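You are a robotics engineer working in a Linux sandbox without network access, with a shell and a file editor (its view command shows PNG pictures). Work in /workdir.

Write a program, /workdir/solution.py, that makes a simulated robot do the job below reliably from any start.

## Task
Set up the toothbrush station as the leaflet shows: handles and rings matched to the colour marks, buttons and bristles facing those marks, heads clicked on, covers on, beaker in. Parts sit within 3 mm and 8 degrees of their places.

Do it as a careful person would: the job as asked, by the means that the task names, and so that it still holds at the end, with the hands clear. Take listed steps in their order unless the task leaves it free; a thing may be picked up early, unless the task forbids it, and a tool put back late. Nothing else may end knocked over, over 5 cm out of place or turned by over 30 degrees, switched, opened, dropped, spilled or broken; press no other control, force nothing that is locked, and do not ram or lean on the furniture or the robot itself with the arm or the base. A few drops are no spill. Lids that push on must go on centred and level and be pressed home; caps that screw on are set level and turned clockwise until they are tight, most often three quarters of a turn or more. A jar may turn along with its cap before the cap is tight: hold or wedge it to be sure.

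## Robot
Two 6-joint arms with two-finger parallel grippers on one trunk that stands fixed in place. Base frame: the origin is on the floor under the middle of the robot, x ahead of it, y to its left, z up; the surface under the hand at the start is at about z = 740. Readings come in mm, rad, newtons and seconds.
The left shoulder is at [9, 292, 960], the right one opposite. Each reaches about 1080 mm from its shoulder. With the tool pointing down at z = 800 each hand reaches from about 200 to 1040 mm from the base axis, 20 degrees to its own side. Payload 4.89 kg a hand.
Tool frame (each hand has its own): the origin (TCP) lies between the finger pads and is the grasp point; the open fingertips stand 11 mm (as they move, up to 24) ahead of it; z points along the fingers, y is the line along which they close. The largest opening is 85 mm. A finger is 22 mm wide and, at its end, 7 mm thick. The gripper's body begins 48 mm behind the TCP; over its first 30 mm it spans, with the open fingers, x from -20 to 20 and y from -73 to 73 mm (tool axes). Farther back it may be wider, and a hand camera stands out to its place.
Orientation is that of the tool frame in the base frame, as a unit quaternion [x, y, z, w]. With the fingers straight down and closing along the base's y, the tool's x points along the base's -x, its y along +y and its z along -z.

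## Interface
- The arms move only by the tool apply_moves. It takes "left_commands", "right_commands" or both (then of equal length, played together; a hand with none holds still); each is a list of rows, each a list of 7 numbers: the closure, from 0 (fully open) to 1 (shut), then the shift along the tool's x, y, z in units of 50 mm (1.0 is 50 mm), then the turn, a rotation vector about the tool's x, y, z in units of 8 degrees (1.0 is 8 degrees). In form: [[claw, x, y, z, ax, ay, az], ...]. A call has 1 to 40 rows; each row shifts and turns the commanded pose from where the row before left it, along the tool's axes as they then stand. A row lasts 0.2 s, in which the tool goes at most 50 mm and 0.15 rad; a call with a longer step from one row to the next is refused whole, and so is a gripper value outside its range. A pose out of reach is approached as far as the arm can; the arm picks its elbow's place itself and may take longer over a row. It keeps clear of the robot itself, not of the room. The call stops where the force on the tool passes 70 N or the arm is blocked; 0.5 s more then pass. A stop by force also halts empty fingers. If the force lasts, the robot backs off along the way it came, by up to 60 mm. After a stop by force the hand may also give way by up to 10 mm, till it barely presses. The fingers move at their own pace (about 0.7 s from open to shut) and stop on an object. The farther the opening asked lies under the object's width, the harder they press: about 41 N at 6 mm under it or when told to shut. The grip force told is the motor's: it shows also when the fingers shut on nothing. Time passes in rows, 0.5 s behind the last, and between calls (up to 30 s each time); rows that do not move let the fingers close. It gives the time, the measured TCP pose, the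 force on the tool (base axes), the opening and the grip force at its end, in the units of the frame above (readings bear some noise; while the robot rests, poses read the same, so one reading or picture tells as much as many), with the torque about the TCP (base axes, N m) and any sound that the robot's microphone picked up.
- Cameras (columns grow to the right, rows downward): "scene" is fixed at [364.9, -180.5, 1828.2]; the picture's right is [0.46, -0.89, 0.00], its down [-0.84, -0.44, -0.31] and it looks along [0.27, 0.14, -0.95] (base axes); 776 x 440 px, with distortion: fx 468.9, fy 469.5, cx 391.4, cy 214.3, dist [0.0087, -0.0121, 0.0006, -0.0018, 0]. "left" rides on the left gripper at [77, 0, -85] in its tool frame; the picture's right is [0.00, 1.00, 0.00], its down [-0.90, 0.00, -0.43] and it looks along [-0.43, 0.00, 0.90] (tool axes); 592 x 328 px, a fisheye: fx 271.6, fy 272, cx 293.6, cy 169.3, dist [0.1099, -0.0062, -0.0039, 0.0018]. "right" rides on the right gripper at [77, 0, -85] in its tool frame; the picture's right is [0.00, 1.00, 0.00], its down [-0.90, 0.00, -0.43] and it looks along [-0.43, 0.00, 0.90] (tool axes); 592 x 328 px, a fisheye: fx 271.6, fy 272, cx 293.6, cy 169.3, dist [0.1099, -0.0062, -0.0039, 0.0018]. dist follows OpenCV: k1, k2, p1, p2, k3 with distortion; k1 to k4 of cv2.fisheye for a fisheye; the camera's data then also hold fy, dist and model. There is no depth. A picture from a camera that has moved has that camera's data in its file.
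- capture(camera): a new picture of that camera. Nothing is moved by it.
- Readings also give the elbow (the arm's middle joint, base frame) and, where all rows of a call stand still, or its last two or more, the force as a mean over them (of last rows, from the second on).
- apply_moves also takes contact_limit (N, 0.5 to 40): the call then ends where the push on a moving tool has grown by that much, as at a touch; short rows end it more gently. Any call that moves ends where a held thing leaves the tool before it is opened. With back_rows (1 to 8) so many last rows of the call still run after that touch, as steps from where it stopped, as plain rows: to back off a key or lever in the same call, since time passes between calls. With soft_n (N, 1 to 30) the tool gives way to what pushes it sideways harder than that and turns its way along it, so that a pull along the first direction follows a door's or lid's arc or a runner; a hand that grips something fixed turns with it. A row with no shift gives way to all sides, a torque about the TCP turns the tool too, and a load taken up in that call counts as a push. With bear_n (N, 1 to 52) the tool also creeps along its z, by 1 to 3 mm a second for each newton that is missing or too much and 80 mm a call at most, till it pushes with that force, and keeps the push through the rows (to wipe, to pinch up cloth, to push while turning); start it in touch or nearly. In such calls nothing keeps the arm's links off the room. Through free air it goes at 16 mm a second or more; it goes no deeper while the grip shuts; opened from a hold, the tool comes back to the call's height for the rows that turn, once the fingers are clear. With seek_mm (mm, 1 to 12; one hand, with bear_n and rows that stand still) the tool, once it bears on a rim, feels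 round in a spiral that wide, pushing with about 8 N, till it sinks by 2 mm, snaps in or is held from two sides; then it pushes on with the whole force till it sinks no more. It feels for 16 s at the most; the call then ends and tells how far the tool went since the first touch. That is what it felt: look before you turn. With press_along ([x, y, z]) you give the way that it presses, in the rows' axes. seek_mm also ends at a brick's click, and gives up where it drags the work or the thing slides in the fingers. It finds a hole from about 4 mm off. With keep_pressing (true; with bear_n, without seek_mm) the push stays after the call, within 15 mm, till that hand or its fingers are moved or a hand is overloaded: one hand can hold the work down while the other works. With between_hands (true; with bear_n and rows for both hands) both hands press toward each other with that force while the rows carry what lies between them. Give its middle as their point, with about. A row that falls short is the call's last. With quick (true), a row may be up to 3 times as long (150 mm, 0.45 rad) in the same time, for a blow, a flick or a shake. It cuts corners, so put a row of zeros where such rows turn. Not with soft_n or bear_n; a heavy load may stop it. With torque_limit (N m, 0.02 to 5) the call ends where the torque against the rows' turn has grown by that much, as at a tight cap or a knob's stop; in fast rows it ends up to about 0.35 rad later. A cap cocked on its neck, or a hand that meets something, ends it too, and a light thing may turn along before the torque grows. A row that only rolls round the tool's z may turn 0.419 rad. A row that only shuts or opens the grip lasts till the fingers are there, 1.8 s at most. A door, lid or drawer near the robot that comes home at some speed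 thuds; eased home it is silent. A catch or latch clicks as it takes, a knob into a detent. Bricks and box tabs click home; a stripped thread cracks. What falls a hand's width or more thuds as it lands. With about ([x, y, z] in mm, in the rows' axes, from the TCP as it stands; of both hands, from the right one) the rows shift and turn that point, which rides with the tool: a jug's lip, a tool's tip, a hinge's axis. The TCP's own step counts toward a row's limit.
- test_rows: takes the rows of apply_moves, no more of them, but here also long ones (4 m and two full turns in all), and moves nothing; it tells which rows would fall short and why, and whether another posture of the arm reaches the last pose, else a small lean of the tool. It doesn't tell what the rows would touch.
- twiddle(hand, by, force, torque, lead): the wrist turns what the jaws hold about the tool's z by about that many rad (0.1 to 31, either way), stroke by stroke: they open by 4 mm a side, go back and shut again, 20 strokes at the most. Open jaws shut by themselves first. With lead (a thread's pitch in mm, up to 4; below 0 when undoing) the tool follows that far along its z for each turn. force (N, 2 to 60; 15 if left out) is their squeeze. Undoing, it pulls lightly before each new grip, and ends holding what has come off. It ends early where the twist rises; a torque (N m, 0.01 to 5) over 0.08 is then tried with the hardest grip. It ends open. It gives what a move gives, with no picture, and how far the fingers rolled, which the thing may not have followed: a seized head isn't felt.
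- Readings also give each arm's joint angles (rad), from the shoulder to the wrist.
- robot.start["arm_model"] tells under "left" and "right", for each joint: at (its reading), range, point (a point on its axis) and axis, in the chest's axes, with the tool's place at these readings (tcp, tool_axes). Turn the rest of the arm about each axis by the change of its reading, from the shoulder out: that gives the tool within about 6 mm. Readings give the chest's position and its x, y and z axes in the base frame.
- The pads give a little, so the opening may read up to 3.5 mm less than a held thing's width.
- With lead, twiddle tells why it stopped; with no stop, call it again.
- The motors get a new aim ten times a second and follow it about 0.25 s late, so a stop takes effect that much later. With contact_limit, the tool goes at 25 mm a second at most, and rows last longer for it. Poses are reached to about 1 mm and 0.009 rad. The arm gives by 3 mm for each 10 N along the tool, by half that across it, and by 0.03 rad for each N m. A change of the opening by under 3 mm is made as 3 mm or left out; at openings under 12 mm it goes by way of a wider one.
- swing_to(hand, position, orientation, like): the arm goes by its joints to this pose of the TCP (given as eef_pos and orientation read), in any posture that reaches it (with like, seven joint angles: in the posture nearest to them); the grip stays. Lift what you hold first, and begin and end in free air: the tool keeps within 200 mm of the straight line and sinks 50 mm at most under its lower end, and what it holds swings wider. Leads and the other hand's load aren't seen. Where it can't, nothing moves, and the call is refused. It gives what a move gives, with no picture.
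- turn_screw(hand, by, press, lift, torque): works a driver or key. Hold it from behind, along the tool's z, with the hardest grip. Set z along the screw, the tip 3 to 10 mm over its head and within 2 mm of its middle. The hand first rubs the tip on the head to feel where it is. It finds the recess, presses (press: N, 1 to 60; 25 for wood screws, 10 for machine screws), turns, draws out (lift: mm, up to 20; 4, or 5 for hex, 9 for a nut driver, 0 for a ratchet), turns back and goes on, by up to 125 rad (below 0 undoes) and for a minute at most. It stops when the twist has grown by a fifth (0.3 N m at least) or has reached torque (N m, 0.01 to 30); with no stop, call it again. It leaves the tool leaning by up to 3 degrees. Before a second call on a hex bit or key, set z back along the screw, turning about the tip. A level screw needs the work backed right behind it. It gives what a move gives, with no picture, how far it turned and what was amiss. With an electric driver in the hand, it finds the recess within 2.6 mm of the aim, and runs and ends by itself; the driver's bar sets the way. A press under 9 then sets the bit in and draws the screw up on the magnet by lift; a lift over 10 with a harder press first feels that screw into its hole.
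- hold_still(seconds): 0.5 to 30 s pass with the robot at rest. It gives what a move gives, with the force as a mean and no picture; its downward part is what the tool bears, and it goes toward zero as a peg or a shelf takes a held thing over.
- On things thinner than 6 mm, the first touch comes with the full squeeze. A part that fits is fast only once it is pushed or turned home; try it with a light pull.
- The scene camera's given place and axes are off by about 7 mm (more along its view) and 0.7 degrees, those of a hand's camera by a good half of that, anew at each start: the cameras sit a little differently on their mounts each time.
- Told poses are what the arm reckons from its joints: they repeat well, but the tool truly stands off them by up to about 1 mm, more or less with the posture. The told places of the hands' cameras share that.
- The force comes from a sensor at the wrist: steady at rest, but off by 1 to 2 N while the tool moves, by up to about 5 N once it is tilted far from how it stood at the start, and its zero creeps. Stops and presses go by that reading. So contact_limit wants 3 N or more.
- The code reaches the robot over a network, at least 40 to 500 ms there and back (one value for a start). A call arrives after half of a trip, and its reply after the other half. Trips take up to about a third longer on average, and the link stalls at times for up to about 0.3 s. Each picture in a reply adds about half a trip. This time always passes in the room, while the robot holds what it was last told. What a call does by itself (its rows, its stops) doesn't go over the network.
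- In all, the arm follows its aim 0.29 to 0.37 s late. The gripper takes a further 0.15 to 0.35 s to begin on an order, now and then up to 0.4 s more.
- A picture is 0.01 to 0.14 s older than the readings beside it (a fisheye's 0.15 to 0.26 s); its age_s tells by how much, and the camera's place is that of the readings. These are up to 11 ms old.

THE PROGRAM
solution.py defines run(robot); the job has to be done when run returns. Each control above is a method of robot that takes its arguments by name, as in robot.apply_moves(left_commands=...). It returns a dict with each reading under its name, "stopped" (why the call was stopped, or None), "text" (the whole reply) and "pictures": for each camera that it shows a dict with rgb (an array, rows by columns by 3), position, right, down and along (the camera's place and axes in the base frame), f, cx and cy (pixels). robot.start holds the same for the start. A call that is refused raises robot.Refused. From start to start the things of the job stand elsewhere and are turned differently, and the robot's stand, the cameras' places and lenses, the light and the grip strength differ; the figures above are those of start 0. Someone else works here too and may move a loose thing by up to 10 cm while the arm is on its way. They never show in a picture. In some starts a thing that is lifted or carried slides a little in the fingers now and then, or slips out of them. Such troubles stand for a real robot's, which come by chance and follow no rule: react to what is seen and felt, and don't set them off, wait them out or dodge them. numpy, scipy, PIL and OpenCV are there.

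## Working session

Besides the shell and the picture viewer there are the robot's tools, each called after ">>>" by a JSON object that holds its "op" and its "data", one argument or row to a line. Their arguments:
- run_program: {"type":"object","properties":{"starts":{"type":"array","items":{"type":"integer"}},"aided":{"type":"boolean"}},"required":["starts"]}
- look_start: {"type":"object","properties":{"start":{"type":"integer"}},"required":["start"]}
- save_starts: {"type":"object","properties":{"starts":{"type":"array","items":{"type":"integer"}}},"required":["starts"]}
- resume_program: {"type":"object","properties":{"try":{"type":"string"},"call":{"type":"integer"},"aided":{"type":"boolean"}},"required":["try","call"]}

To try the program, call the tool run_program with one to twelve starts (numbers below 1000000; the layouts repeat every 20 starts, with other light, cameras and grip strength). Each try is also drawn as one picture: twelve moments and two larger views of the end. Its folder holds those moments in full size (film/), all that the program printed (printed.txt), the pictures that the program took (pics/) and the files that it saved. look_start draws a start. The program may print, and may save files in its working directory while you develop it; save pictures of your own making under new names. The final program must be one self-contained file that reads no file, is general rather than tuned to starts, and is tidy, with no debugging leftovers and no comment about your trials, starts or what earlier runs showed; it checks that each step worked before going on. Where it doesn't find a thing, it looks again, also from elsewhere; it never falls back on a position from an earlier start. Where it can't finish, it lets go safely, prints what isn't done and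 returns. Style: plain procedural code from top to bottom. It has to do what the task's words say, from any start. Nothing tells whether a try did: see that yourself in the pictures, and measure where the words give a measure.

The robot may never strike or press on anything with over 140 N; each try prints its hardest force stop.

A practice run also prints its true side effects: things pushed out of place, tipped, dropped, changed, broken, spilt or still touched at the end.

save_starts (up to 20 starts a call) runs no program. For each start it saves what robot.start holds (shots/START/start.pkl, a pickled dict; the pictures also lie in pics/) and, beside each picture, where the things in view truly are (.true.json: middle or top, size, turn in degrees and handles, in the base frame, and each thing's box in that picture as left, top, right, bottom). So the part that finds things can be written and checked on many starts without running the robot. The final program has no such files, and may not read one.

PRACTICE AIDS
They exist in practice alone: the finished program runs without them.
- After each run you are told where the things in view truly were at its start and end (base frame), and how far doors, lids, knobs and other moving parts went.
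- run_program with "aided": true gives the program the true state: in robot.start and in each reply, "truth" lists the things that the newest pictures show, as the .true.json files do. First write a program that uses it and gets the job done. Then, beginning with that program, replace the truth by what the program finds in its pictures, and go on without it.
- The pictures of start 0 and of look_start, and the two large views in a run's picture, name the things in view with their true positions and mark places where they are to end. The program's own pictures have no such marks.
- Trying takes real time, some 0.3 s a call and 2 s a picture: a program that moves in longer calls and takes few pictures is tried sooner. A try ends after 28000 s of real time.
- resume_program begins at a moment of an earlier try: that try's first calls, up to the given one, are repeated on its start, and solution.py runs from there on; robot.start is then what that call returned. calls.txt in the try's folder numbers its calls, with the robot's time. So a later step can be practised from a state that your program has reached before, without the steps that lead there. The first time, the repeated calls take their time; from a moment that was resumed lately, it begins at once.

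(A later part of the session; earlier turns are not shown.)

```bash
cd /workdir && cat dev/build.py dev/p1_*.py dev/p2_*.py dev/p3_*.py
```

```text
import sys,glob
def source(extra=()):
    return ''.join(open(f).read() for f in sorted(glob.glob('/workdir/dev/p[0-9]_*.py'))+list(extra))
if __name__=='__main__':
    open('/workdir/solution.py','w').write(source(sys.argv[1:]))
import itertools

import cv2
import numpy as np
from scipy import ndimage
from scipy.optimize import linear_sum_assignment
from scipy.spatial.transform import Rotation

TABLE = 740.0
TRAVEL_HEIGHT = 1065.0
LOOK_HEIGHT = 1015.0
UP = np.array([0.0, 0.0, 1.0])
FINGERS_DOWN = np.diag([-1.0, 1.0, -1.0])
SIDE = {"left": 1, "right": -1}
CAMERA_AT = np.array([77.0, 0.0, -85.0])
CAMERA_AXES = Rotation.from_euler("YZ", [-25.5, 90], degrees=True).as_matrix()

state = {}


# ---------------------------------------------------------------- geometry

def unit(v):
    return v / (np.linalg.norm(v, axis=-1, keepdims=True) + 1e-12)


def wrap(degrees):
    return (degrees + 180) % 360 - 180


def turn(rotation_vector):
    """The matrix of a rotation vector in degrees."""
    return Rotation.from_rotvec(rotation_vector, degrees=True).as_matrix()


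def turn_of(matrix):
    return Rotation.from_matrix(matrix).as_rotvec(degrees=True)


def yaw_of(matrix):
    return np.degrees(np.arctan2(-matrix[0, 1], matrix[1, 1]))


def tilt_of(matrix):
    return np.degrees(np.arccos(min(1.0, abs(matrix[2, 2]))))


def pointing_down(yaw, pitch=0.0):
    """Tool axes: the camera looks along the heading yaw, the fingers lean that way by pitch."""
    return turn([0, 0, yaw]) @ turn([0, -pitch, 0]) @ FINGERS_DOWN


def at_height(place, z):
    return np.array([place[0], place[1], z], float)


# ---------------------------------------------------------------- the arms

def tool_pose(hand):
    reading = state["reading"]
    return np.array(reading[hand + "_eef_pos"], float), Rotation.from_quat(reading[hand + "_orientation"]).as_matrix()


def posture(hand, place, axes):
    """For a tool pose: the arm's heading, its stretch (817 mm at most) and its wrist roll (175 degrees at most)."""
    wrist = place - 242 * axes[:, 2] - state["shoulder"][hand]
    heading = np.arctan2(wrist[1], wrist[0]) + SIDE[hand] * np.arcsin(min(1.0, 133.3 / np.hypot(*wrist[:2])))
    across = np.array([-np.sin(heading), np.cos(heading), 0.0])
    link = unit(np.cross(axes[:, 2], across))
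    bend = wrist - 99.7 * link
    stretch = np.linalg.norm(bend - across * (bend @ across))
    return np.degrees(heading), stretch, np.degrees(np.arctan2(link @ -axes[:, 1], link @ -axes[:, 0]))


def in_reach(hand, place, axes, longest=808, roll=166):
    _, stretch, wrist_roll = posture(hand, place, axes)
    return stretch <= longest and abs(wrist_roll) <= roll


def leaned(hand, place, axes):
    """The tool axes, leaned outward as far as it takes to reach the place."""
    for _ in range(120):
        heading, stretch, _ = posture(hand, place, axes)
        if stretch <= 810:
            break
        axes = turn(turn([0, 0, heading]) @ [0, -0.3, 0]) @ axes
    return axes


def lean_and_yaw(hand, place, axes):
    """Splits the tool axes into a lean and a yaw that is unwound as the wrist is."""
    back = -axes[:, 2]
    lean = unit(np.cross(UP, back)) * np.degrees(np.arccos(np.clip(back[2], -1, 1)))
    heading, _, roll = posture(hand, place, axes)
    return lean, heading + roll + wrap(yaw_of(turn(-lean) @ axes) - heading - roll)


def path(hand, start, goals, step):
    """Poses from the start through the goals, one for each row."""
    poses = []
    for goal in goals:
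        (lean0, yaw0), (lean1, yaw1) = lean_and_yaw(hand, *start), lean_and_yaw(hand, *goal)
        swing = np.hypot(np.linalg.norm(lean1 - lean0), yaw1 - yaw0)
        count = int(max(1, np.ceil(np.linalg.norm(goal[0] - start[0]) / step), np.ceil(swing / 7.5)))
        for share in np.arange(1, count + 1) / count:
            place = start[0] + share * (goal[0] - start[0])
            axes = turn(lean0 + share * (lean1 - lean0)) @ pointing_down(yaw0 + share * (yaw1 - yaw0))
            poses.append((place, leaned(hand, place, axes)))
        start = goal
    return poses


def closure(hand):
    return float(np.clip(1 - state["opening"][hand] / 85, 0, 1))


def play(robot, hand, rows, **options):
    """Plays the rows; returns why they were stopped, if they were."""
    for first in range(0, len(rows), 40):
        state["reading"] = robot.apply_moves(**{hand + "_commands": rows[first:first + 40]}, **options)
        state["snapped"] |= "snap" in str(state["reading"].get("heard"))
        if state["reading"]["stopped"]:
            break
    return state["reading"]["stopped"]


def move(robot, hand, *goals, step=45.0, rest=3, **options):
    """Moves the tool through the goals (place, axes) and lets it come to rest."""
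    place, axes = tool_pose(hand)
    rows = []
    for next_place, next_axes in path(hand, (place, axes), goals, step):
        swing = turn_of(axes.T @ next_axes)
        count = int(np.linalg.norm(swing) // 8.4) + 1
        for _ in range(count):
            rows.append([closure(hand), *(axes.T @ (next_place - place) / 50 / count).tolist(), *(swing / 8 / count).tolist()])
            axes = axes @ turn(swing / count)
        place = next_place
    return play(robot, hand, rows + [[closure(hand), 0, 0, 0, 0, 0, 0]] * rest, **options)


def set_fingers(robot, hand, opening):
    state["opening"][hand] = opening
    play(robot, hand, [[closure(hand), 0, 0, 0, 0, 0, 0]])
    return state["reading"][hand + "_gripper_width"]


def finger_reach(opening):
    """How far the fingertips stand ahead of the TCP."""
    return np.sqrt(57.15 ** 2 - (opening / 2 - 5.4) ** 2) - 32.4


def viewing_pose(hand, target, height, yaw, pitch):
    """The tool pose at this height from which the camera looks at the target, leaned outward if the arm needs that."""
    outward = turn([0, 0, posture(hand, target, FINGERS_DOWN)[0]]) @ [0, -1, 0]
    for lean in range(0, 28, 3):
        axes = turn(outward * lean) @ pointing_down(yaw, pitch)
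        line, camera = axes @ CAMERA_AXES[:, 2], axes @ CAMERA_AT
        place = target + line * (height + camera[2] - target[2]) / line[2] - camera
        place = np.clip(place, [340, -600, 0], [940, 650, height])
        if posture(hand, place, axes)[1] <= 810:
            break
    return place, axes


def start_up(robot):
    chest = np.array(robot.start["chest position"])
    state.update(reading=robot.start, opening={hand: 85.0 for hand in SIDE},
                 shoulder={hand: chest + robot.start["arm_model"][hand]["point"][0] for hand in SIDE},
                 mount={hand: np.zeros(6) for hand in SIDE}, parked=set(), things=[], marks=[], held=None, snapped=False)


# ---------------------------------------------------------------- pictures

def look(robot, hand):
    """A view: a picture of the hand's camera with all that is needed to measure in it."""
    picture = robot.capture(camera=hand)["pictures"][hand]
    return make_view(hand, picture, tool_pose(hand), state["reading"][hand + "_gripper_width"])


def make_view(hand, picture, tool, opening):
    view = {"hand": hand, "tool": tool, "opening": opening, "rgb": picture["rgb"].astype(np.float32), "maps": {},
            "dist": np.array(picture["dist"], float), "focal": np.array([picture["f"], picture["fy"]]),
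            "middle": np.array([picture["cx"], picture["cy"]])}
    return mounted(view)


def shifted(view, mount):
    """The view with its camera shifted (mm) and turned (degrees) from its nominal place on the tool."""
    place, axes = joined(view["tool"], (CAMERA_AT, CAMERA_AXES))
    return dict(view, place=place + axes @ mount[:3], axes=axes @ turn(mount[3:]))


def mounted(view):
    """The view with the measured mount of its camera, and with a mask of what the fingers leave free."""
    view = shifted(view, state["mount"][view["hand"]])
    free = np.ones(view["rgb"].shape[:2], np.uint8)
    place, axes = view["tool"]
    for points in finger_blocks(view["opening"]):
        cv2.fillConvexPoly(free, cv2.convexHull(project(view, place + points @ axes.T).round().astype(np.int32)), 0)
    return dict(view, free=cv2.erode(free, np.ones((3, 3), np.uint8)).astype(np.float32))


def finger_blocks(opening):
    """The corners of convex blocks that make up both fingers, in the tool frame."""
    y, z = opening / 2, finger_reach(opening)
    blocks = [(11, [(y, z), (y + 7.5, z), (y + 12, z - 14), (y + 22, z - 40), (y, z - 40)]),
              (19.5, [(y + 1, z - 42), (y + 5, z - 37), (y + 12, z - 37), (y + 28, z - 42), (y + 34, z - 52),
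                      (62, -48), (62, -75), (6, -75)])]
    return [np.array([(x, side * b, c) for x in (-half, half) for b, c in corners]) for half, corners in blocks for side in (-1, 1)]


def project(view, points):
    """Pixels of points in the base frame, through the fisheye."""
    q = (points - view["place"]) @ view["axes"]
    radius = np.hypot(q[..., 0], q[..., 1]) + 1e-9
    angle = np.arctan2(radius, q[..., 2])
    bent = angle * np.polyval([*view["dist"][::-1], 1], angle ** 2)
    return q[..., :2] * (bent / radius)[..., None] * view["focal"] + view["middle"]


def sample(image, pixels):
    """The image's values at the pixels; 0 outside it."""
    flat = pixels.reshape(-1, 2).astype(np.float32)
    rows = np.resize(flat, (len(flat) // 1000 + 1, 1000, 2))
    values = cv2.remap(image, rows, None, cv2.INTER_LINEAR)
    return values.reshape(-1, *image.shape[2:])[:len(flat)].reshape(*pixels.shape[:-1], *image.shape[2:])


# Each paint's hue, the spread of its hue and the saturation that it has at least.
PAINTS = {"green": (135, 32, 0.2), "orange": (21, 22, 0.42), "purple": (268, 32, 0.2), "pink": (338, 28, 0.12),
          "teal": (182, 17, 0.45), "table": (211, 19, 0.14), "wood": (33, 20, 0.2)}
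COLOURS = ("green", "orange", "purple", "pink")
UNPAINTED = ("any", "clear", "shaded")


def paint_map(view, paint):
    """How well each pixel matches the paint, from 0 to 1."""
    maps = view["maps"]
    if not maps:
        hue, saturation, value = cv2.split(cv2.cvtColor(cv2.GaussianBlur(view["rgb"], (0, 0), 0.6) / 255, cv2.COLOR_RGB2HSV))
        for name, (middle, spread, least) in PAINTS.items():
            maps[name] = (np.clip(2.5 * (1 - abs(wrap(hue - middle)) / spread), 0, 1)
                          * np.clip(0.5 + (saturation - least) / min(0.16, 0.8 * least), 0, 1) * np.clip(value * 25 - 0.8, 0, 1))
        maps["coloured"] = np.max([maps[name] for name in COLOURS], axis=0)
        maps["white"] = view["rgb"].min(axis=2) / 255
        maps["dark"] = 1 - value
    return maps[paint]


# ---------------------------------------------------------------- shapes
# A solid is a list of convex pieces (paint, points); later pieces hide earlier ones. Its origin is the middle of
# its foot, and its front (button, bristles, colour marks) faces -y.

SOCKETS = (-115.0, -60.0, -5.0, 50.0)
SEAT = 110.0
BASE_TOP = 34.0
PEGS = (-82.5, -27.5, 27.5, 82.5)
RACK_TOP = 8.0


def rim(z, a, b=None, power=2.0, x=0.0, y=0.0):
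    """Points on a level ellipse, or on a rounded box if the power is higher."""
    angles = np.linspace(0, 2 * np.pi, 48, endpoint=False)
    flat = np.c_[np.cos(angles), np.sin(angles)]
    flat = np.sign(flat) * abs(flat) ** (2 / power) * [a, b or a] + [x, y]
    return np.c_[flat, np.full(len(flat), z)]


def box(xs, ys, zs):
    return np.array([(x, y, z) for x in xs for y in ys for z in zs], float)


def cone(*levels):
    return np.vstack([rim(z, radius) for z, radius in levels])


def disc(z, radius, *ys):
    """An upright disc that faces the front."""
    return np.vstack([rim(y, radius, y=z)[:, [0, 2, 1]] for y in ys])


def base_solid(marks):
    return ([("white", box((-150, 150), (-45, 45), (2, BASE_TOP))), ("dark", rim(BASE_TOP, 26.3, x=SEAT))]
            + [("dark", box((x - 16.2, x + 16.2), (-14.2, 14.2), [BASE_TOP])) for x in SOCKETS]
            + [(colour, box((x - 16.3, x + 16.3), (-38.3, -23.5), [BASE_TOP])) for colour, x in zip(marks, SOCKETS)])


def handle_solid(colour):
    return [(colour, np.vstack([rim(z, 15.3, 13.5, 3.3) for z in (0.5, 117.5)])),
            ("white", cone((118, 6.6), (127.5, 6.6))), ("any", cone((127.5, 2), (148.5, 2)))]


def ring_solid(colour):
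    return [(colour, cone((0.5, 10.9), (8.5, 10.9))), ("any", rim(8.3, 7.4))]


HEAD = [("white", cone((0.5, 6.55), (25.2, 6.55), (42, 3.65))), ("white", cone((42, 3.65), (58, 3.3))),
        ("white", disc(64.2, 5.1, -8.3, -2)), ("white", np.vstack([disc(64.2, 6.6, -2, 1.2), disc(64.2, 5.6, 3)]))]
COVER = [("clear", cone((0, 12.9), (79, 12.9))), ("white", cone((78.6, 13.25), (83.1, 13.25), (85.3, 11.7))), ("any", rim(85.3, 11.7))]
BEAKER = [("teal", cone((0.8, 25.1), (82, 29.1))), ("any", rim(82, 27.2))]
RACK = [("white", box((-104.7, 104.7), (-27, 27), (5, RACK_TOP)))]


def solid_of(kind, colour):
    return {"handle": handle_solid(colour), "ring": ring_solid(colour), "head": HEAD, "cover": COVER, "beaker": BEAKER}[kind]


def shaded(solid):
    """The solid as it shows in the gripper's shadow, where its white pieces may be darker than what lies behind."""
    return [("shaded" if paint == "white" else paint, points) for paint, points in solid]


def length_of(solid):
    return max(points[:, 2].max() for _, points in solid)


def placed(pose, points):
    return pose[0] + np.asarray(points, float) @ pose[1].T


def relative(frame, pose):
    return (pose[0] - frame[0]) @ frame[1], frame[1].T @ pose[1]


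def joined(frame, pose):
    return placed(frame, pose[0]), frame[1] @ pose[1]


def inverse(pose):
    return relative(pose, (np.zeros(3), np.eye(3)))


def upright(place, yaw=0.0, z=TABLE):
    return at_height(place, z), turn([0, 0, yaw])


def nudged(pose, frame, change):
    """The pose, shifted (mm) and turned (degrees) along and about the axes of the frame."""
    swing = turn(frame[1] @ change[3:6])
    return placed(frame, change[:3]) + swing @ (pose[0] - frame[0]), swing @ pose[1]


# ---------------------------------------------------------------- fitting solids to pictures

def silhouette(view, solid, pose):
    """For each piece: its paint, points of its visible outline, their pixels and the outward directions there."""
    hulls = []
    for paint, points in solid:
        seen = (placed(pose, points) - view["place"]) @ view["axes"]
        if seen[:, 2].min() < 10:
            return []
        flat = (seen[:, :2] / seen[:, 2:] * view["focal"]).astype(np.float32)
        corners = cv2.convexHull(flat, returnPoints=False).ravel()
        corners = np.append(corners, corners[0])
        hulls.append((paint, points[corners], flat[corners]))
    outlines = []
    for index, (paint, points, flat) in enumerate(hulls):
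        run = np.r_[0, np.cumsum(np.linalg.norm(np.diff(flat, axis=0), axis=1))]
        stations = np.arange(1.0, run[-1], max(2.0, run[-1] / 160))
        here, ahead = (np.stack([np.interp(at, run, column) for column in points.T], 1) for at in (stations, stations + 0.1))
        seen = (placed(pose, here) - view["place"]) @ view["axes"]
        keep = np.ones(len(here), bool)
        for other, (other_paint, _, corners) in enumerate(hulls):
            if other > index or (other < index and other_paint == paint):
                sides = unit(np.diff(corners, axis=0))[:, ::-1] * [1, -1]
                outside = (seen[:, :2] / seen[:, 2:] * view["focal"]) @ sides.T - np.sum(sides * corners[:-1], axis=1)
                keep &= outside.max(axis=1) > 1
        pixels = project(view, placed(pose, here[keep]))
        normals = unit(project(view, placed(pose, ahead[keep])) - pixels)[:, ::-1] * [1, -1]
        if len(pixels):
            outlines.append((paint, here[keep], pixels, normals))
    return outlines


def edge_profiles(view, paint, pixels, normals, reach):
    """Along each normal: the steps taken, the picture's slope, and how much each step looks like the paint's edge."""
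    steps = np.arange(-np.ceil(reach) - 4, np.ceil(reach) + 4.1, 0.5)
    line = pixels[:, None] + steps[:, None] * normals[:, None]
    rgb = sample(view["rgb"], line)
    slope = np.sqrt((rgb[:, 5:-3] - rgb[:, 3:-5]) ** 2 @ [0.4, 0.45, 0.15])
    strength = slope / (slope + 4 + 0.03 * rgb[:, 4:-4].max(axis=2))
    if paint not in UNPAINTED:
        match = sample(paint_map(view, paint), line)
        drop = match[:, :-8] - match[:, 8:]
        strength *= np.clip(drop * (14 if paint in ("white", "dark") else 2), 0, 1)
    free = sample(view["free"], line[:, 4:-4]) > 0.99
    return steps[4:-4], slope, strength * free, free[:, len(free.T) // 2]


def find_edges(view, solid, pose, reach):
    """Points of the solid's outline, the edges found within reach (mm) of them, their normals and their weights."""
    found = [(np.zeros((0, 3)), np.zeros((0, 2)), np.zeros((0, 2)), np.zeros(0))]
    for paint, points, pixels, normals in silhouette(view, solid, pose):
        span = max(1.5, reach * view["focal"][0] / np.linalg.norm(placed(pose, points.mean(axis=0)) - view["place"]))
        steps, slope, strength, free = edge_profiles(view, paint, pixels, normals, span)
        is_peak = (slope >= np.roll(slope, 1, axis=1)) & (slope >= np.roll(slope, -1, axis=1)) & (abs(steps) <= span + 1)
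        merit = strength * is_peak * np.exp(-0.5 * (steps / span) ** 2)
        rows, best = np.arange(len(points)), merit.argmax(axis=1)
        share = np.clip(slope - 0.55 * slope[rows, best, None], 0, None) * (abs(steps - steps[best, None]) <= 1.5)
        offset = share @ steps / (share.sum(axis=1) + 1e-9)
        weight = (strength * is_peak)[rows, best] * (merit[rows, best] > 0.1)
        found.append((points[free], (pixels + offset[:, None] * normals)[free], normals[free], weight[free]))
    return [np.concatenate(column) for column in zip(*found)]


def misses(view, pose, edges):
    points, pixels, normals, _ = edges
    return np.sum((project(view, placed(pose, points)) - pixels) * normals, axis=1)


def without(view, solid, pose):
    """The view with the solid masked out."""
    free = view["free"].copy()
    for _, points in solid:
        cv2.fillConvexPoly(free, cv2.convexHull(project(view, placed(pose, points)).round().astype(np.int32)), 0)
    return dict(view, free=np.minimum(view["free"], cv2.erode(free, np.ones((5, 5), np.uint8))))


def agreement(views, solid, pose, reach=0.7):
    """The share of the solid's outline that lies on edges of the pictures."""
    shares = [np.zeros(10)]
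    for view in views:
        edges = find_edges(view, solid, pose, reach)
        span = max(1.0, reach * view["focal"][0] / np.linalg.norm(pose[0] - view["place"]))
        shares.append(edges[3] * np.exp(-0.5 * (misses(view, pose, edges) / span) ** 2))
    return np.concatenate(shares).mean()


def settle(sightings_of, slack, reaches):
    """The values for which solids lie best on their edges; slack tells how large each is expected to be.

    sightings_of gives a list of (view, solid, pose) for the values. Edges are sought within each reach in turn.
    """
    slack = np.array(slack, float)
    loose = np.flatnonzero(slack)
    values = np.zeros(len(slack))

    def errors(tried):
        return np.concatenate([misses(view, pose, found) for (view, _, pose), found in zip(sightings_of(tried), edges)])

    for reach in reaches:
        edges = [find_edges(*sighting, reach) for sighting in sightings_of(values)]
        weights = np.concatenate([found[3] for found in edges])
        error = errors(values)
        slopes = np.stack([(errors(values + 0.01 * np.eye(len(slack))[k]) - error) / 0.01 for k in loose], axis=1)
        step = np.zeros(len(loose))
        for width in (2.0, 1.0, 0.6, 0.5, 0.5):
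            trust = weights / (1 + ((error + slopes @ step) / (width * max(1.0, reach))) ** 2)
            normal = slopes.T @ (slopes * trust[:, None]) + np.diag(slack[loose] ** -2)
            step = -np.linalg.solve(normal, slopes.T @ (trust * error) + values[loose] / slack[loose] ** 2)
        values[loose] += step
    return values


def fit(views, solid, pose, slack, reaches=(4, 2, 1, 0.7), frame=None):
    """The pose in which the solid lies on its edges in the views; slack is meant along and about the frame's axes."""
    def sightings_of(change):
        moved = nudged(pose, frame or pose, change)
        return [(view, solid, moved) for view in views]

    return nudged(pose, frame or pose, settle(sightings_of, slack, reaches))
```

```bash
cd /workdir && cat dev/p4_*.py dev/p5_*.py dev/p6_*.py
```

```text
# ---------------------------------------------------------------- finding things

WORK_AREA = (270.0, 1030.0, -620.0, 680.0)


def area_around(place, radius):
    return place[0] - radius, place[0] + radius + 0.1, place[1] - radius, place[1] + radius + 0.1


def grid_over(area, cell):
    return np.stack(np.meshgrid(np.arange(*area[:2], cell), np.arange(*area[2:], cell), indexing="ij"), axis=-1)


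def from_above(views, paint, grid, height):
    """How much the views together see the paint at this height over each cell."""
    points = np.dstack([grid, np.full(grid.shape[:2], TABLE + height)])
    seen, total = 0.0, 1e-6
    for view in views:
        pixels = project(view, points)
        weight = sample(view["free"], pixels) * (300 / np.linalg.norm(points - view["place"], axis=-1)) ** 2
        seen, total = seen + weight * sample(paint_map(view, paint), pixels), total + weight
    return np.float32(seen / total)


def contrast(image, inside, outside):
    return cv2.filter2D(image, -1, inside / inside.sum() - outside / outside.sum(), borderType=cv2.BORDER_REPLICATE)


def best_placing(grid, cell, radius, yaws, score_of):
    """The best score and pose of a pattern. score_of gets the x and y of a patch of cells in the pattern's frame."""
    patch = grid_over(area_around((0, 0), radius // cell * cell), cell)
    best = (-np.inf,)
    for yaw in yaws:
        score = score_of(*np.moveaxis(patch @ turn([0, 0, yaw])[:2, :2], -1, 0))
        best = max(best, (score.max(), yaw, score.argmax()))
    return best[0], upright(grid.reshape(-1, 2)[best[2]], best[1])


def slab(x, y, length, width):
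    """The cells on a slab, and those around it."""
    gap = np.maximum(abs(x) - length / 2, abs(y) - width / 2)
    return gap < -2, (gap > 3) & (gap < 12)


def find_base(views, area=WORK_AREA):
    """The base's pose; None if it is not seen."""
    grid = grid_over(area, 4.0)
    white, coloured = (from_above(views, paint, grid, BASE_TOP) for paint in ("white", "coloured"))

    def score_of(x, y):
        top, around = slab(x, y, 300, 90)
        off_socket = np.min([abs(x - socket) for socket in SOCKETS], axis=0)
        top &= (off_socket > 20) | (y > 18)
        return contrast(coloured, (off_socket < 15) & (abs(y + 31) < 7), top) + contrast(white, top, around)

    score, pose = best_placing(grid, 4.0, 172, range(0, 360, 3), score_of)
    return fit(views, base_solid([]), pose, (5, 5, 0, 0, 0, 3), (8, 5, 3)) if score > 0.45 else None


def read_marks(views, base):
    """The colours of the base's marks, in the order of the sockets."""
    spots = placed(base, [[(x + dx, -31, 0) for dx in range(-12, 13, 3)] for x in SOCKETS])[..., :2]
    shares = np.array([from_above(views, colour, spots, BASE_TOP).mean(axis=1) for colour in COLOURS])
    return [COLOURS[k] for k in linear_sum_assignment(-shares.T)[1]]


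def find_rack(views, area=WORK_AREA):
    """The pose of the grey plate that holds the heads; None if it is not seen."""
    grid = grid_over(area, 3.0)
    white, wood, table = (from_above(views, paint, grid, RACK_TOP) for paint in ("white", "wood", "table"))
    grey = np.minimum(white, 0.75) - 0.4 * wood - 0.2 * table

    def score_of(x, y):
        top, around = slab(x, y, 210, 54)
        sides = [around & (y > 27), around & (y < -27), around & (abs(x) > 105)]
        return np.min([contrast(grey, top, side) for side in sides], axis=0)

    score, pose = best_placing(grid, 3.0, 126, range(0, 180, 3), score_of)
    return fit(views, RACK, pose, (5, 5, 0, 0, 0, 3), (6, 3, 1.5)) if score > 0.15 else None


# For each kind: the heights at which it is looked for, the radii (from, to) that show its paint there,
# and the radii that do not.
SIGNS = {"handle": ((10, 60, 110), (0, 12), (22, 28)), "ring": ((6,), (7, 11), (15, 20)),
         "head": ((25, 40, 55, 66), (0, 3.5), (9, 13)), "cover": ((84,), (0, 11), (16, 20)),
         "beaker": ((10, 45, 78), (0, 25), (40, 46))}


def likely_places(views, kind, colour, area, most):
    """The places where the views together suggest a standing part of this kind, the likeliest first."""
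    heights, inner, outer = SIGNS[kind]
    paint = solid_of(kind, colour)[1 if kind == "cover" else 0][0]
    grid = grid_over(area, 2.0)
    radii = np.linalg.norm(grid_over(area_around((0, 0), outer[1] // 2 * 2), 2.0), axis=-1)
    inside, outside = ((low <= radii) & (radii <= high) for low, high in (inner, outer))
    score = np.mean([contrast(from_above(views, paint, grid, height), inside, outside) for height in heights], axis=0)
    peaks = (score == ndimage.maximum_filter(score, 11)) & (score > max(0.04, 0.3 * score.max()))
    return grid[peaks][np.argsort(-score[peaks])[:most]]


def nearest_views(views, place, most=5):
    """The nearest of the views that show the place."""
    showing = [view for view in views if sample(view["free"], project(view, place[None]))[0] > 0.5]
    return sorted(showing, key=lambda view: np.linalg.norm(view["place"] - place))[:most]


def find_standing(views, kind, colour, area):
    """Yields the poses of what may be standing parts of this kind in the area, the likeliest first."""
    solid, found = solid_of(kind, colour), []
    for place in likely_places(views, kind, colour, area, 5 if colour else 12):
        near = nearest_views(views, at_height(place, TABLE + length_of(solid) / 2))
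        if near:
            pose = fit(near, solid, upright(place), (8, 8, 0, 0, 0, 0), (8, 4, 2, 1))
            found.append((agreement(near, solid, pose, 1.2), pose))
    for _, pose in sorted(found, key=lambda entry: -entry[0]):
        yield pose


def best_yaw(views, solid, pose, yaws):
    """Of the fits that start with the solid turned by these yaws, the one that agrees best."""
    starts = [fit(views, solid, (pose[0], pose[1] @ turn([0, 0, yaw])), (2, 2, 0, 0, 0, 10), (2, 1)) for yaw in yaws]
    best = max(starts, key=lambda start: agreement(views, solid, start, 0.5))
    return fit(views, solid, best, (2, 2, 0, 0, 0, 15), (1.2, 1, 0.7))


def button_seen(views, colour, pose):
    """Well over 0 if the views show a handle's white button and bar on its front, or its back blank; under 0 if it is the other way round."""
    total = 0.0
    for view, side in itertools.product(views, (1, -1)):
        facing = -side * unit(view["place"] - placed(pose, [0, 0, 70])) @ pose[1][:, 1]
        pixels = project(view, placed(pose, [[(x, -14 * side, z) for x in (-9.5, 0, 9.5)] for z in (30, 46, 56, 71, 86, 102)]))
        if facing > 0.15 and sample(view["free"], pixels).min() > 0.5:
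            white = np.log(sample(paint_map(view, "white"), pixels) + 0.03)
            bar = min(white[1:3, 1]) - max(white[0, 1], white[3, 1], white[1:3, ::2].min())
            button = white[4, 1] - max(white[3, 1], white[5, 1], white[4, ::2].min())
            blank = max(bar, button) < 0.08 and sample(paint_map(view, colour), pixels[[1, 2, 4], 1]).min() > 0.6
            total += side * (-0.3 if blank else np.clip([bar, button], 0, 0.3).sum())
    return total


def along_bristles(views, pose):
    """The pose of a head, turned to the direction of its bristles in those views that show them from the side."""
    grid = grid_over((-9.0, 9.1, -8.4, -1.9), 0.2)
    points = placed(pose, np.dstack([grid, np.full(grid.shape[:2], 64.2)]))
    slopes = np.zeros(1)
    for view in views:
        if abs(unit(view["place"] - points[45, 16]) @ pose[1][:, 1]) < 0.45:
            pixels = project(view, points)
            grey = sample(view["rgb"], pixels) @ [0.3, 0.55, 0.15]
            slope = ndimage.gaussian_filter(grey, 1.5, order=(1, 0)) + 1j * ndimage.gaussian_filter(grey, 1.5, order=(0, 1))
            slope *= ndimage.minimum_filter(sample(view["free"], pixels), 9) > 0.99
            slopes = np.append(slopes, slope[5:-5, 5:-5])
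    angles, yaw = wrap(2 * np.angle(slopes, deg=True)) / 2, 0.0
    for _ in range(8):
        weights = abs(slopes) ** 2 * np.exp(-0.5 * ((angles - yaw) / 15) ** 2)
        yaw = weights @ angles / (weights.sum() + 1e-9)
    return pose[0], pose[1] @ turn([0, 0, yaw])


def with_yaw(views, kind, colour, pose):
    """The pose of a standing handle or head with its yaw measured."""
    if kind == "head":
        return best_yaw(views, HEAD, pose, range(0, 360, 24))
    if kind == "handle":
        pose = best_yaw(views, handle_solid(colour), pose, range(0, 180, 20))
        return pose if button_seen(views, colour, pose) > 0 else (pose[0], pose[1] @ turn([0, 0, 180]))
    return pose


def with_fine_yaw(far_views, close_views, part, pose):
    """The pose of a standing handle or head with its yaw, which is roughly known, measured closely."""
    if part["kind"] in ("handle", "head"):
        pose = fit(far_views + close_views, shaded(part["solid"]), pose, (2, 2, 0, 0, 0, 5), (2, 1, 0.7))
    pose = fit(close_views[-2:], shaded(part["solid"]), pose, (2, 2, 0, 0, 0, 0), (2, 1, 0.7))
    return along_bristles(close_views, pose) if part["kind"] == "head" else pose


# ---------------------------------------------------------------- obstacles

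CELL = 4.0
LEVELS = np.arange(6.0, 270.0, 8.0)


def carve(views, area=WORK_AREA):
    """Notes the space through which the views see the bare table."""
    grid = grid_over(WORK_AREA, CELL)
    clear = state.setdefault("clear", np.zeros((*grid.shape[:2], len(LEVELS)), np.float32))
    chosen = np.all((grid >= area[::2]) & (grid <= area[1::2]), axis=-1)
    points = np.stack(np.broadcast_arrays(grid[chosen, :1], grid[chosen, 1:], TABLE + LEVELS), axis=-1)
    for view in views:
        bare = cv2.erode(paint_map(view, "table") * view["free"], np.ones((2, 2), np.uint8))
        clear[chosen] += sample(bare, project(view, points))


def footprint(points, grid, margin=0.0):
    """The cells of the grid that lie under the points' hull, or within the margin of it."""
    corners = cv2.convexHull(np.float32(points[:, :2]))[:, 0]
    sides = unit(np.roll(corners, -1, axis=0) - corners)[:, ::-1] * [1, -1]
    near = np.all((grid > corners.min(axis=0) - margin) & (grid < corners.max(axis=0) + margin), axis=-1)
    near[near] = (grid[near] @ sides.T - np.sum(sides * corners, axis=1)).max(axis=1) < margin
    return near


def heights_over(grid, ignored=()):
    """How high the things on the table stand over each cell: the known ones, and all that was not seen through."""
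    seen_through = state["clear"] > 1.5
    seen_through[..., -1] = True
    unknown = np.where(seen_through[..., 0], 0.0, LEVELS[seen_through.argmax(axis=-1)])
    for row in range(1, len(unknown)):  # The leaflet leans back from its foot.
        unknown[row] = np.minimum(unknown[row], np.maximum(unknown[row - 1], 30) + 3.5 * CELL)
    cells = np.moveaxis((grid - WORK_AREA[::2]) / CELL, -1, 0)
    heights = ndimage.map_coordinates(ndimage.grey_opening(unknown, 3), cells, order=0, mode="nearest")
    things = [thing for thing in state["things"] if thing["pose"]]
    for thing in things:
        heights[footprint(placed(thing["pose"], np.vstack([points for _, points in thing["solid"]])), grid, 14)] = 0
    for thing in things:
        if not any(thing is other for other in ignored):
            for _, points in thing["solid"]:
                points = placed(thing["pose"], points)
                under = footprint(points, grid, 0.5)
                heights[under] = np.maximum(heights[under], points[:, 2].max() - TABLE)
    return heights


def clearance_near(place, ignored):
    """A function that tells how far points near the place stay from everything but the table and the ignored things."""
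    grid = grid_over(area_around(place, 180), 3.0)
    levels = np.arange(0.0, 290.0, 3.0)
    free = heights_over(grid, ignored)[..., None] <= levels
    field = (ndimage.distance_transform_edt(free) - ndimage.distance_transform_edt(~free)) * 3.0
    origin = at_height(grid[0, 0], TABLE)
    return lambda points: ndimage.map_coordinates(field, ((points - origin) / 3.0).T, order=1, cval=50.0).min() - 1.0


def gripper_points(opening):
    """Points on the outside of the fingers, the gripper's body, the camera and the wrist, in the tool frame."""
    clouds = [cone(*[(z, 42) for z in range(-78, -190, -16)], (-78, 30), (-200, 60), (-240, 75))[::2],
              box(range(45, 101, 11), range(-24, 25, 12), (-62, -85, -110))]
    for block in finger_blocks(opening):
        side = block[:len(block) // 2]
        loop = np.linspace(side, np.roll(side, -1, axis=0), 7).reshape(-1, 3)
        clouds += [loop * [share, 1, 1] for share in (-1, -0.5, 0, 0.5, 1)]
    return np.vstack(clouds)


# ---------------------------------------------------------------- choosing grips

# For each kind: how high over its foot the TCP holds it, its width there, and how far under that the fingers are told to close.
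GRIPS = {"handle": (119.0, 27.0, 9.0), "ring": (26.7, 22.0, 4.0), "head": (32.0, 13.0, 13.0),
         "cover": (75.0, 26.0, 4.0), "beaker": (75.0, 57.0, 4.0)}
# Handles and the eight-sided stems of the heads are held by their flats.
GRIP_YAWS = {"handle": range(0, 360, 90), "head": np.arange(22.5, 360, 45)}
# For each kind: how high over its place its foot is clear of what takes it.
ENTRY = {"handle": 20.0, "ring": 31.0, "head": 22.0, "cover": 79.0, "beaker": 12.0}


def open_width(kind, width):
    return width + (15 if kind == "head" else 11)


def tool_on(pose, kind, yaw, pitch):
    """The pose of the tool that holds a standing part, turned by yaw against the part."""
    raised = 9 * abs(np.sin(np.radians(pitch))) if kind == "ring" else 0.0
    return joined(pose, (UP * (GRIPS[kind][0] + raised), pointing_down(yaw, pitch)))


def merit_of(hand, tool, rise, room):
    """How good a tool pose is, by its clearance and by how easily the arm reaches it and rises from it."""
    if not in_reach(hand, *tool) or not in_reach(hand, tool[0] + UP * rise, tool[1]):
        return -np.inf
    _, stretch, roll = posture(hand, at_height(tool[0], TRAVEL_HEIGHT), tool[1])
    return (min(room, 6) * 3 + min(room, 15) * 0.3 - max(0, stretch - 780) * 0.04 - max(0, abs(roll) - 140) * 0.05
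            - max(0, -SIDE[hand] * tool[0][1]) * 0.004)


def plan_move(part, goal, at_goal, hands=tuple(SIDE)):
    """The best way to bring a standing part to the goal pose: a dict with the hand, the grip and the goal, or None."""
    kind = part["kind"]
    room_here = clearance_near(part["pose"][0], [part] if part["slot"] is None else at_goal)
    room_there = clearance_near(goal[0], [part] + at_goal)
    yaws = GRIP_YAWS.get(kind, range(0, 360, 15))
    best = None
    for pitch in (0, 10, -10, 20, -20, 30, -30):
        ends = []
        for pose, room, rise in ((part["pose"], room_here, 45), (goal, room_there, ENTRY[kind] + 10)):
            merits = {}
            for yaw in yaws:
                width = GRIPS[kind][1] + (4 if kind == "handle" and yaw % 180 else 0)
                tool = tool_on(pose, kind, yaw, pitch)
                clear = room(placed(tool, gripper_points(open_width(kind, width))))
                merits.update({(hand, yaw): (merit_of(hand, tool, rise, clear), clear, width) for hand in hands})
            ends.append(merits)
        for (hand, yaw), (merit, clear, width) in ends[0].items():
            for last_yaw in [yaw] if kind in GRIP_YAWS else yaws:
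                last_merit, last_clear, _ = ends[1][hand, last_yaw]
                total = merit + last_merit - abs(pitch) * (0.3 if kind == "ring" else 0.15) - abs(np.sin(np.radians(last_yaw))) * 1.5
                if total > (best["merit"] if best else -np.inf):
                    best = {"merit": total, "hand": hand, "yaw": yaw, "last yaw": last_yaw, "pitch": pitch,
                            "width": width, "clearance": min(clear, last_clear)}
    return best


# ---------------------------------------------------------------- getting about

def rise(robot, hand, height, **options):
    place, axes = tool_pose(hand)
    return move(robot, hand, (at_height(place, height), axes), **options)


def park(robot, hand):
    if hand not in state["parked"]:
        if tool_pose(hand)[0][2] < LOOK_HEIGHT - 5:
            rise(robot, hand, TRAVEL_HEIGHT, rest=0)
        move(robot, hand, (np.array([470.0, 530.0 * SIDE[hand], 1080.0]), pointing_down(0)), rest=0)
        state["parked"].add(hand)


def travel(robot, hand, place, axes, hanging=0.0):
    """Brings the tool to a pose from above, with the other arm out of the way. What it holds hangs that far down."""
    park(robot, "left" if hand == "right" else "right")
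    state["parked"].discard(hand)
    here, turned = tool_pose(hand)
    height = TRAVEL_HEIGHT if hanging else LOOK_HEIGHT
    goals = [(at_height(here, height), turned)] if here[2] < height - 5 else []
    if hanging:
        way = np.linspace(here, place, 40)[:, None, :2] + rim(0, 35)[::4, :2]
        if heights_over(way, [state["held"]]).max() > TRAVEL_HEIGHT - hanging - 12 - TABLE:
            nearer = min(here[0], place[0], 700.0)
            goals += [(np.array([nearer, here[1], height]), turned), (np.array([nearer, place[1], height]), axes)]
    if place[2] < height:
        goals.append((at_height(place, height), axes))
    return move(robot, hand, *goals, (place, axes), step=35.0 if hanging else 45.0)


def look_from(robot, hand, place, axes):
    travel(robot, hand, place, axes)
    if state["opening"][hand] < 85:
        set_fingers(robot, hand, 85.0)
    return look(robot, hand)


def look_around(robot, hand, target, turns, pitch=8, height=LOOK_HEIGHT):
    """Views of the target from several sides."""
    heading = posture(hand, target, FINGERS_DOWN)[0]
    now = lean_and_yaw(hand, *tool_pose(hand))[1] - heading
    return [look_from(robot, hand, *viewing_pose(hand, target, height, heading + yaw, pitch))
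            for yaw in (turns if abs(now - turns[0]) <= abs(now - turns[-1]) else turns[::-1])]


# ---------------------------------------------------------------- keeping track of the things

WANTED = ([("handle", colour) for colour in COLOURS] + [("ring", colour) for colour in COLOURS]
          + [("head", None)] * 4 + [("cover", None)] * 4 + [("beaker", None)])
SURE = {"handle": 0.28, "ring": 0.33, "head": 0.2, "cover": 0.35, "beaker": 0.3}


def new_thing(kind, colour, solid, pose=None):
    """Notes a thing. Its pose is None while it is held or missing; its slot is the place in the base where it stands."""
    state["things"].append({"kind": kind, "colour": colour, "solid": solid, "pose": pose, "slot": None,
                            "home": False, "done": False, "tries": 0, "not at": None})
    return state["things"][-1]


def middle_of(thing):
    return placed(thing["pose"], [0, 0, length_of(thing["solid"]) / 2])


def is_taken(place, thing):
    """Whether another known thing stands at the place."""
    for other in state["things"]:
        if other is not thing and other["pose"] and not (other["kind"] == "rack" and thing["kind"] == "head"):
            points = placed(other["pose"], np.vstack([points for _, points in other["solid"]]))
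            if footprint(points, place[None, :2], 4)[0]:
                return True
    return False


def search(thing, views, area):
    """Looks for a standing part in the area; notes its pose if it is found."""
    kind, colour, rack = thing["kind"], thing["colour"], state["rack"]["pose"]
    pegs = [joined(rack, upright((x, 0), 0, RACK_TOP)) for x in PEGS] if kind == "head" and rack else []
    not_at, thing["not at"] = thing["not at"], None
    for pose in itertools.chain(pegs, find_standing(views, kind, colour, area)):
        near = nearest_views(views, pose[0] + UP * length_of(thing["solid"]) / 2, 4)
        if near and not is_taken(pose[0], thing) and (not_at is None or np.linalg.norm(pose[0] - not_at) > 10):
            pose = with_yaw(near, kind, colour, pose)
            if agreement(near, thing["solid"], pose, 1.2) > SURE[kind]:
                thing.update(pose=pose, slot=None, home=False)
                return True
    return False


def follow(thing, views):
    """Checks that a loose part is where it was, or finds it nearby."""
    near = nearest_views(views, middle_of(thing))
    if len(near) < 2:
        return False
    pose = fit(near, thing["solid"], thing["pose"], (3, 3, 0, 0, 0, 0), (3, 1.5, 1))
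    if agreement(near, thing["solid"], pose, 1.2) > SURE[thing["kind"]]:
        thing["pose"] = pose
        return True
    return search(thing, views, area_around(pose[0], 130))


def follow_fixture(fixture, views):
    """Checks that the base or the rack is where it was, or finds it nearby; what stands in it goes along."""
    old = fixture["pose"]
    pose = fit(views, fixture["solid"], old, (3, 3, 0, 0, 0, 1), (3, 1.5, 0.8))
    if agreement(views, fixture["solid"], pose, 1.2) < 0.3:
        finder = find_rack if fixture["kind"] == "rack" else find_base
        pose = finder(views, area_around(old[0], 280))
        if pose is None or agreement(views, fixture["solid"], pose, 1.5) < 0.3:
            return False
        if fixture["kind"] == "rack" and abs(wrap(yaw_of(pose[1]) - yaw_of(old[1]))) > 90:
            pose = pose[0], pose[1] @ turn([0, 0, 180])
    outline = placed(old, fixture["solid"][0][1])
    for thing in state["things"]:
        if thing["pose"] and thing is not fixture and footprint(outline, thing["pose"][0][None, :2])[0]:
            thing["pose"] = joined(pose, relative(old, thing["pose"]))
    fixture["pose"] = pose
    return True


def survey_views(robot, round_number):
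    """Views of the whole table, from other sides in each round."""
    axes = pointing_down((0, 40, -40)[round_number % 3], -10)
    return [look_from(robot, hand, np.array([x, y * SIDE[hand] + 20, 1065.0]), axes) for hand in ("right", "left")
            for x, y in ((480, 140), (480, 490), (650, 380), (650, 40), (800, 130), (800, 430))]


def fingertip_sighting(view):
    """The fingertips as a solid, with a view that is free only along their inner edges."""
    y, z = view["opening"] / 2, finger_reach(view["opening"]) - 1.4
    free = np.zeros_like(view["free"])
    for side in (-y, y):
        for ends in ([(7, side, z), (-8, side, z)], [(-11, side, z - 4), (-11, side, z - 24)]):
            a, b = project(view, placed(view["tool"], ends))
            across = unit(b - a)[::-1] * [12, -12]
            cv2.fillConvexPoly(free, np.int32([a + across, b + across, b - across, a - across]), 1)
    return dict(view, free=free), [("dark", box((-10.6, 11.4), (side, side * 1.15), (z - 30, z))) for side in (-y, y)]


def measure_mount(hand, views):
    """Measures how the hand's camera sits on its mount, from how its views show the base and the fingertips."""
    base, tips = state["base"], []

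    def sightings_of(values):
        mount, pose = state["mount"][hand] + values[6:], nudged(base["pose"], base["pose"], values)
        return ([(shifted(view, mount), base["solid"], pose) for view in views]
                + [(shifted(view, mount), solid, view["tool"]) for view, solid in tips])

    for reaches in ((12, 8, 5, 3, 2, 1), (2.5, 1.5, 1, 1)):
        values = settle(sightings_of, (5, 5, 1, 0, 0, 3, 5, 5, 5, 1, 1, 1), reaches)
        base["pose"] = nudged(base["pose"], base["pose"], values)
        state["mount"][hand] = state["mount"][hand] + values[6:]
        tips = [fingertip_sighting(mounted(view)) for view in views]
    base["pose"] = upright(base["pose"][0], yaw_of(base["pose"][1]))


def calibrate(robot, hand, views):
    """Looks at the base from all round to calibrate the hand's camera; returns the new views."""
    target = placed(state["base"]["pose"], UP * BASE_TOP)
    more = []
    for yaw, pitch in ((-140, -10), (-70, 15), (0, 28), (70, 15), (140, -10)):
        more += look_around(robot, hand, target, [yaw], pitch, 1020.0)
    measure_mount(hand, [view for view in views if view["hand"] == hand] + more)
    return more


def survey(robot):
    """Finds the base, calibrates both cameras on it, and finds all the parts and obstacles."""
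    for round_number in range(3):
        views = survey_views(robot, round_number)
        pose = find_base(views)
        if pose:
            break
    else:
        return False
    state["marks"] = read_marks(views, pose)
    state["base"] = new_thing("base", None, base_solid(state["marks"]), pose)
    for hand in ("left", "right"):
        views += calibrate(robot, hand, views)
    views = [mounted(view) for view in views]
    carve(views)
    state["rack"] = new_thing("rack", None, RACK, find_rack(views[:12]))
    for kind, colour in WANTED:
        search(new_thing(kind, colour, solid_of(kind, colour)), views[:12], WORK_AREA)
    return True


def look_again(robot, round_number):
    """Surveys the table anew, for the things that are not where they were."""
    views = survey_views(robot, round_number)
    follow_fixture(state["base"], views)
    if not (state["rack"]["pose"] and follow_fixture(state["rack"], views)):
        state["rack"]["pose"] = find_rack(views)
    loose = [thing for thing in state["things"] if thing["kind"] in SURE and thing["slot"] is None]
    for thing in loose:
        if thing["pose"] and not follow(thing, views):
            thing["pose"] = None
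    for thing in loose:
        if not thing["pose"]:
            search(thing, views, WORK_AREA)


def check_up_on(robot, hand, part):
    """Looks at a loose part from several sides, and at all that stands around it. Returns the views that found it."""
    target = middle_of(part)
    views = look_around(robot, hand, target, np.array([-55, 0, 55]) + (0, 28, -28)[part["tries"] % 3])
    part["tries"] += 1
    carve(views, area_around(target, 180))
    if part["kind"] == "head" and state["rack"]["pose"]:
        follow_fixture(state["rack"], views)
    for thing in state["things"]:
        if thing is not part and thing["kind"] in SURE and thing["pose"] and thing["slot"] is None:
            if np.linalg.norm(middle_of(thing) - target) < 200:
                follow(thing, views)
    if not follow(part, views):
        part.update({"pose": None, "slot": None, "home": False, "not at": part["pose"][0]})
        return []
    part["pose"] = with_yaw(views, part["kind"], part["colour"], part["pose"])
    if part["kind"] == "handle":
        heading = posture(hand, target, FINGERS_DOWN)[0]
        faces = sorted((wrap(yaw_of(part["pose"][1]) + side - heading) for side in (90, -90)), key=abs, reverse=True)
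        for yaw in (faces[0], faces[1], faces[0] - 35 * np.sign(faces[0]), faces[1] - 35 * np.sign(faces[1])):
            if button_seen(views, part["colour"], part["pose"]) < 0.5:
                views += look_around(robot, hand, middle_of(part), [np.clip(yaw, -150, 150)], 15)
                part["pose"] = with_yaw(views, "handle", part["colour"], part["pose"])
    return views
```

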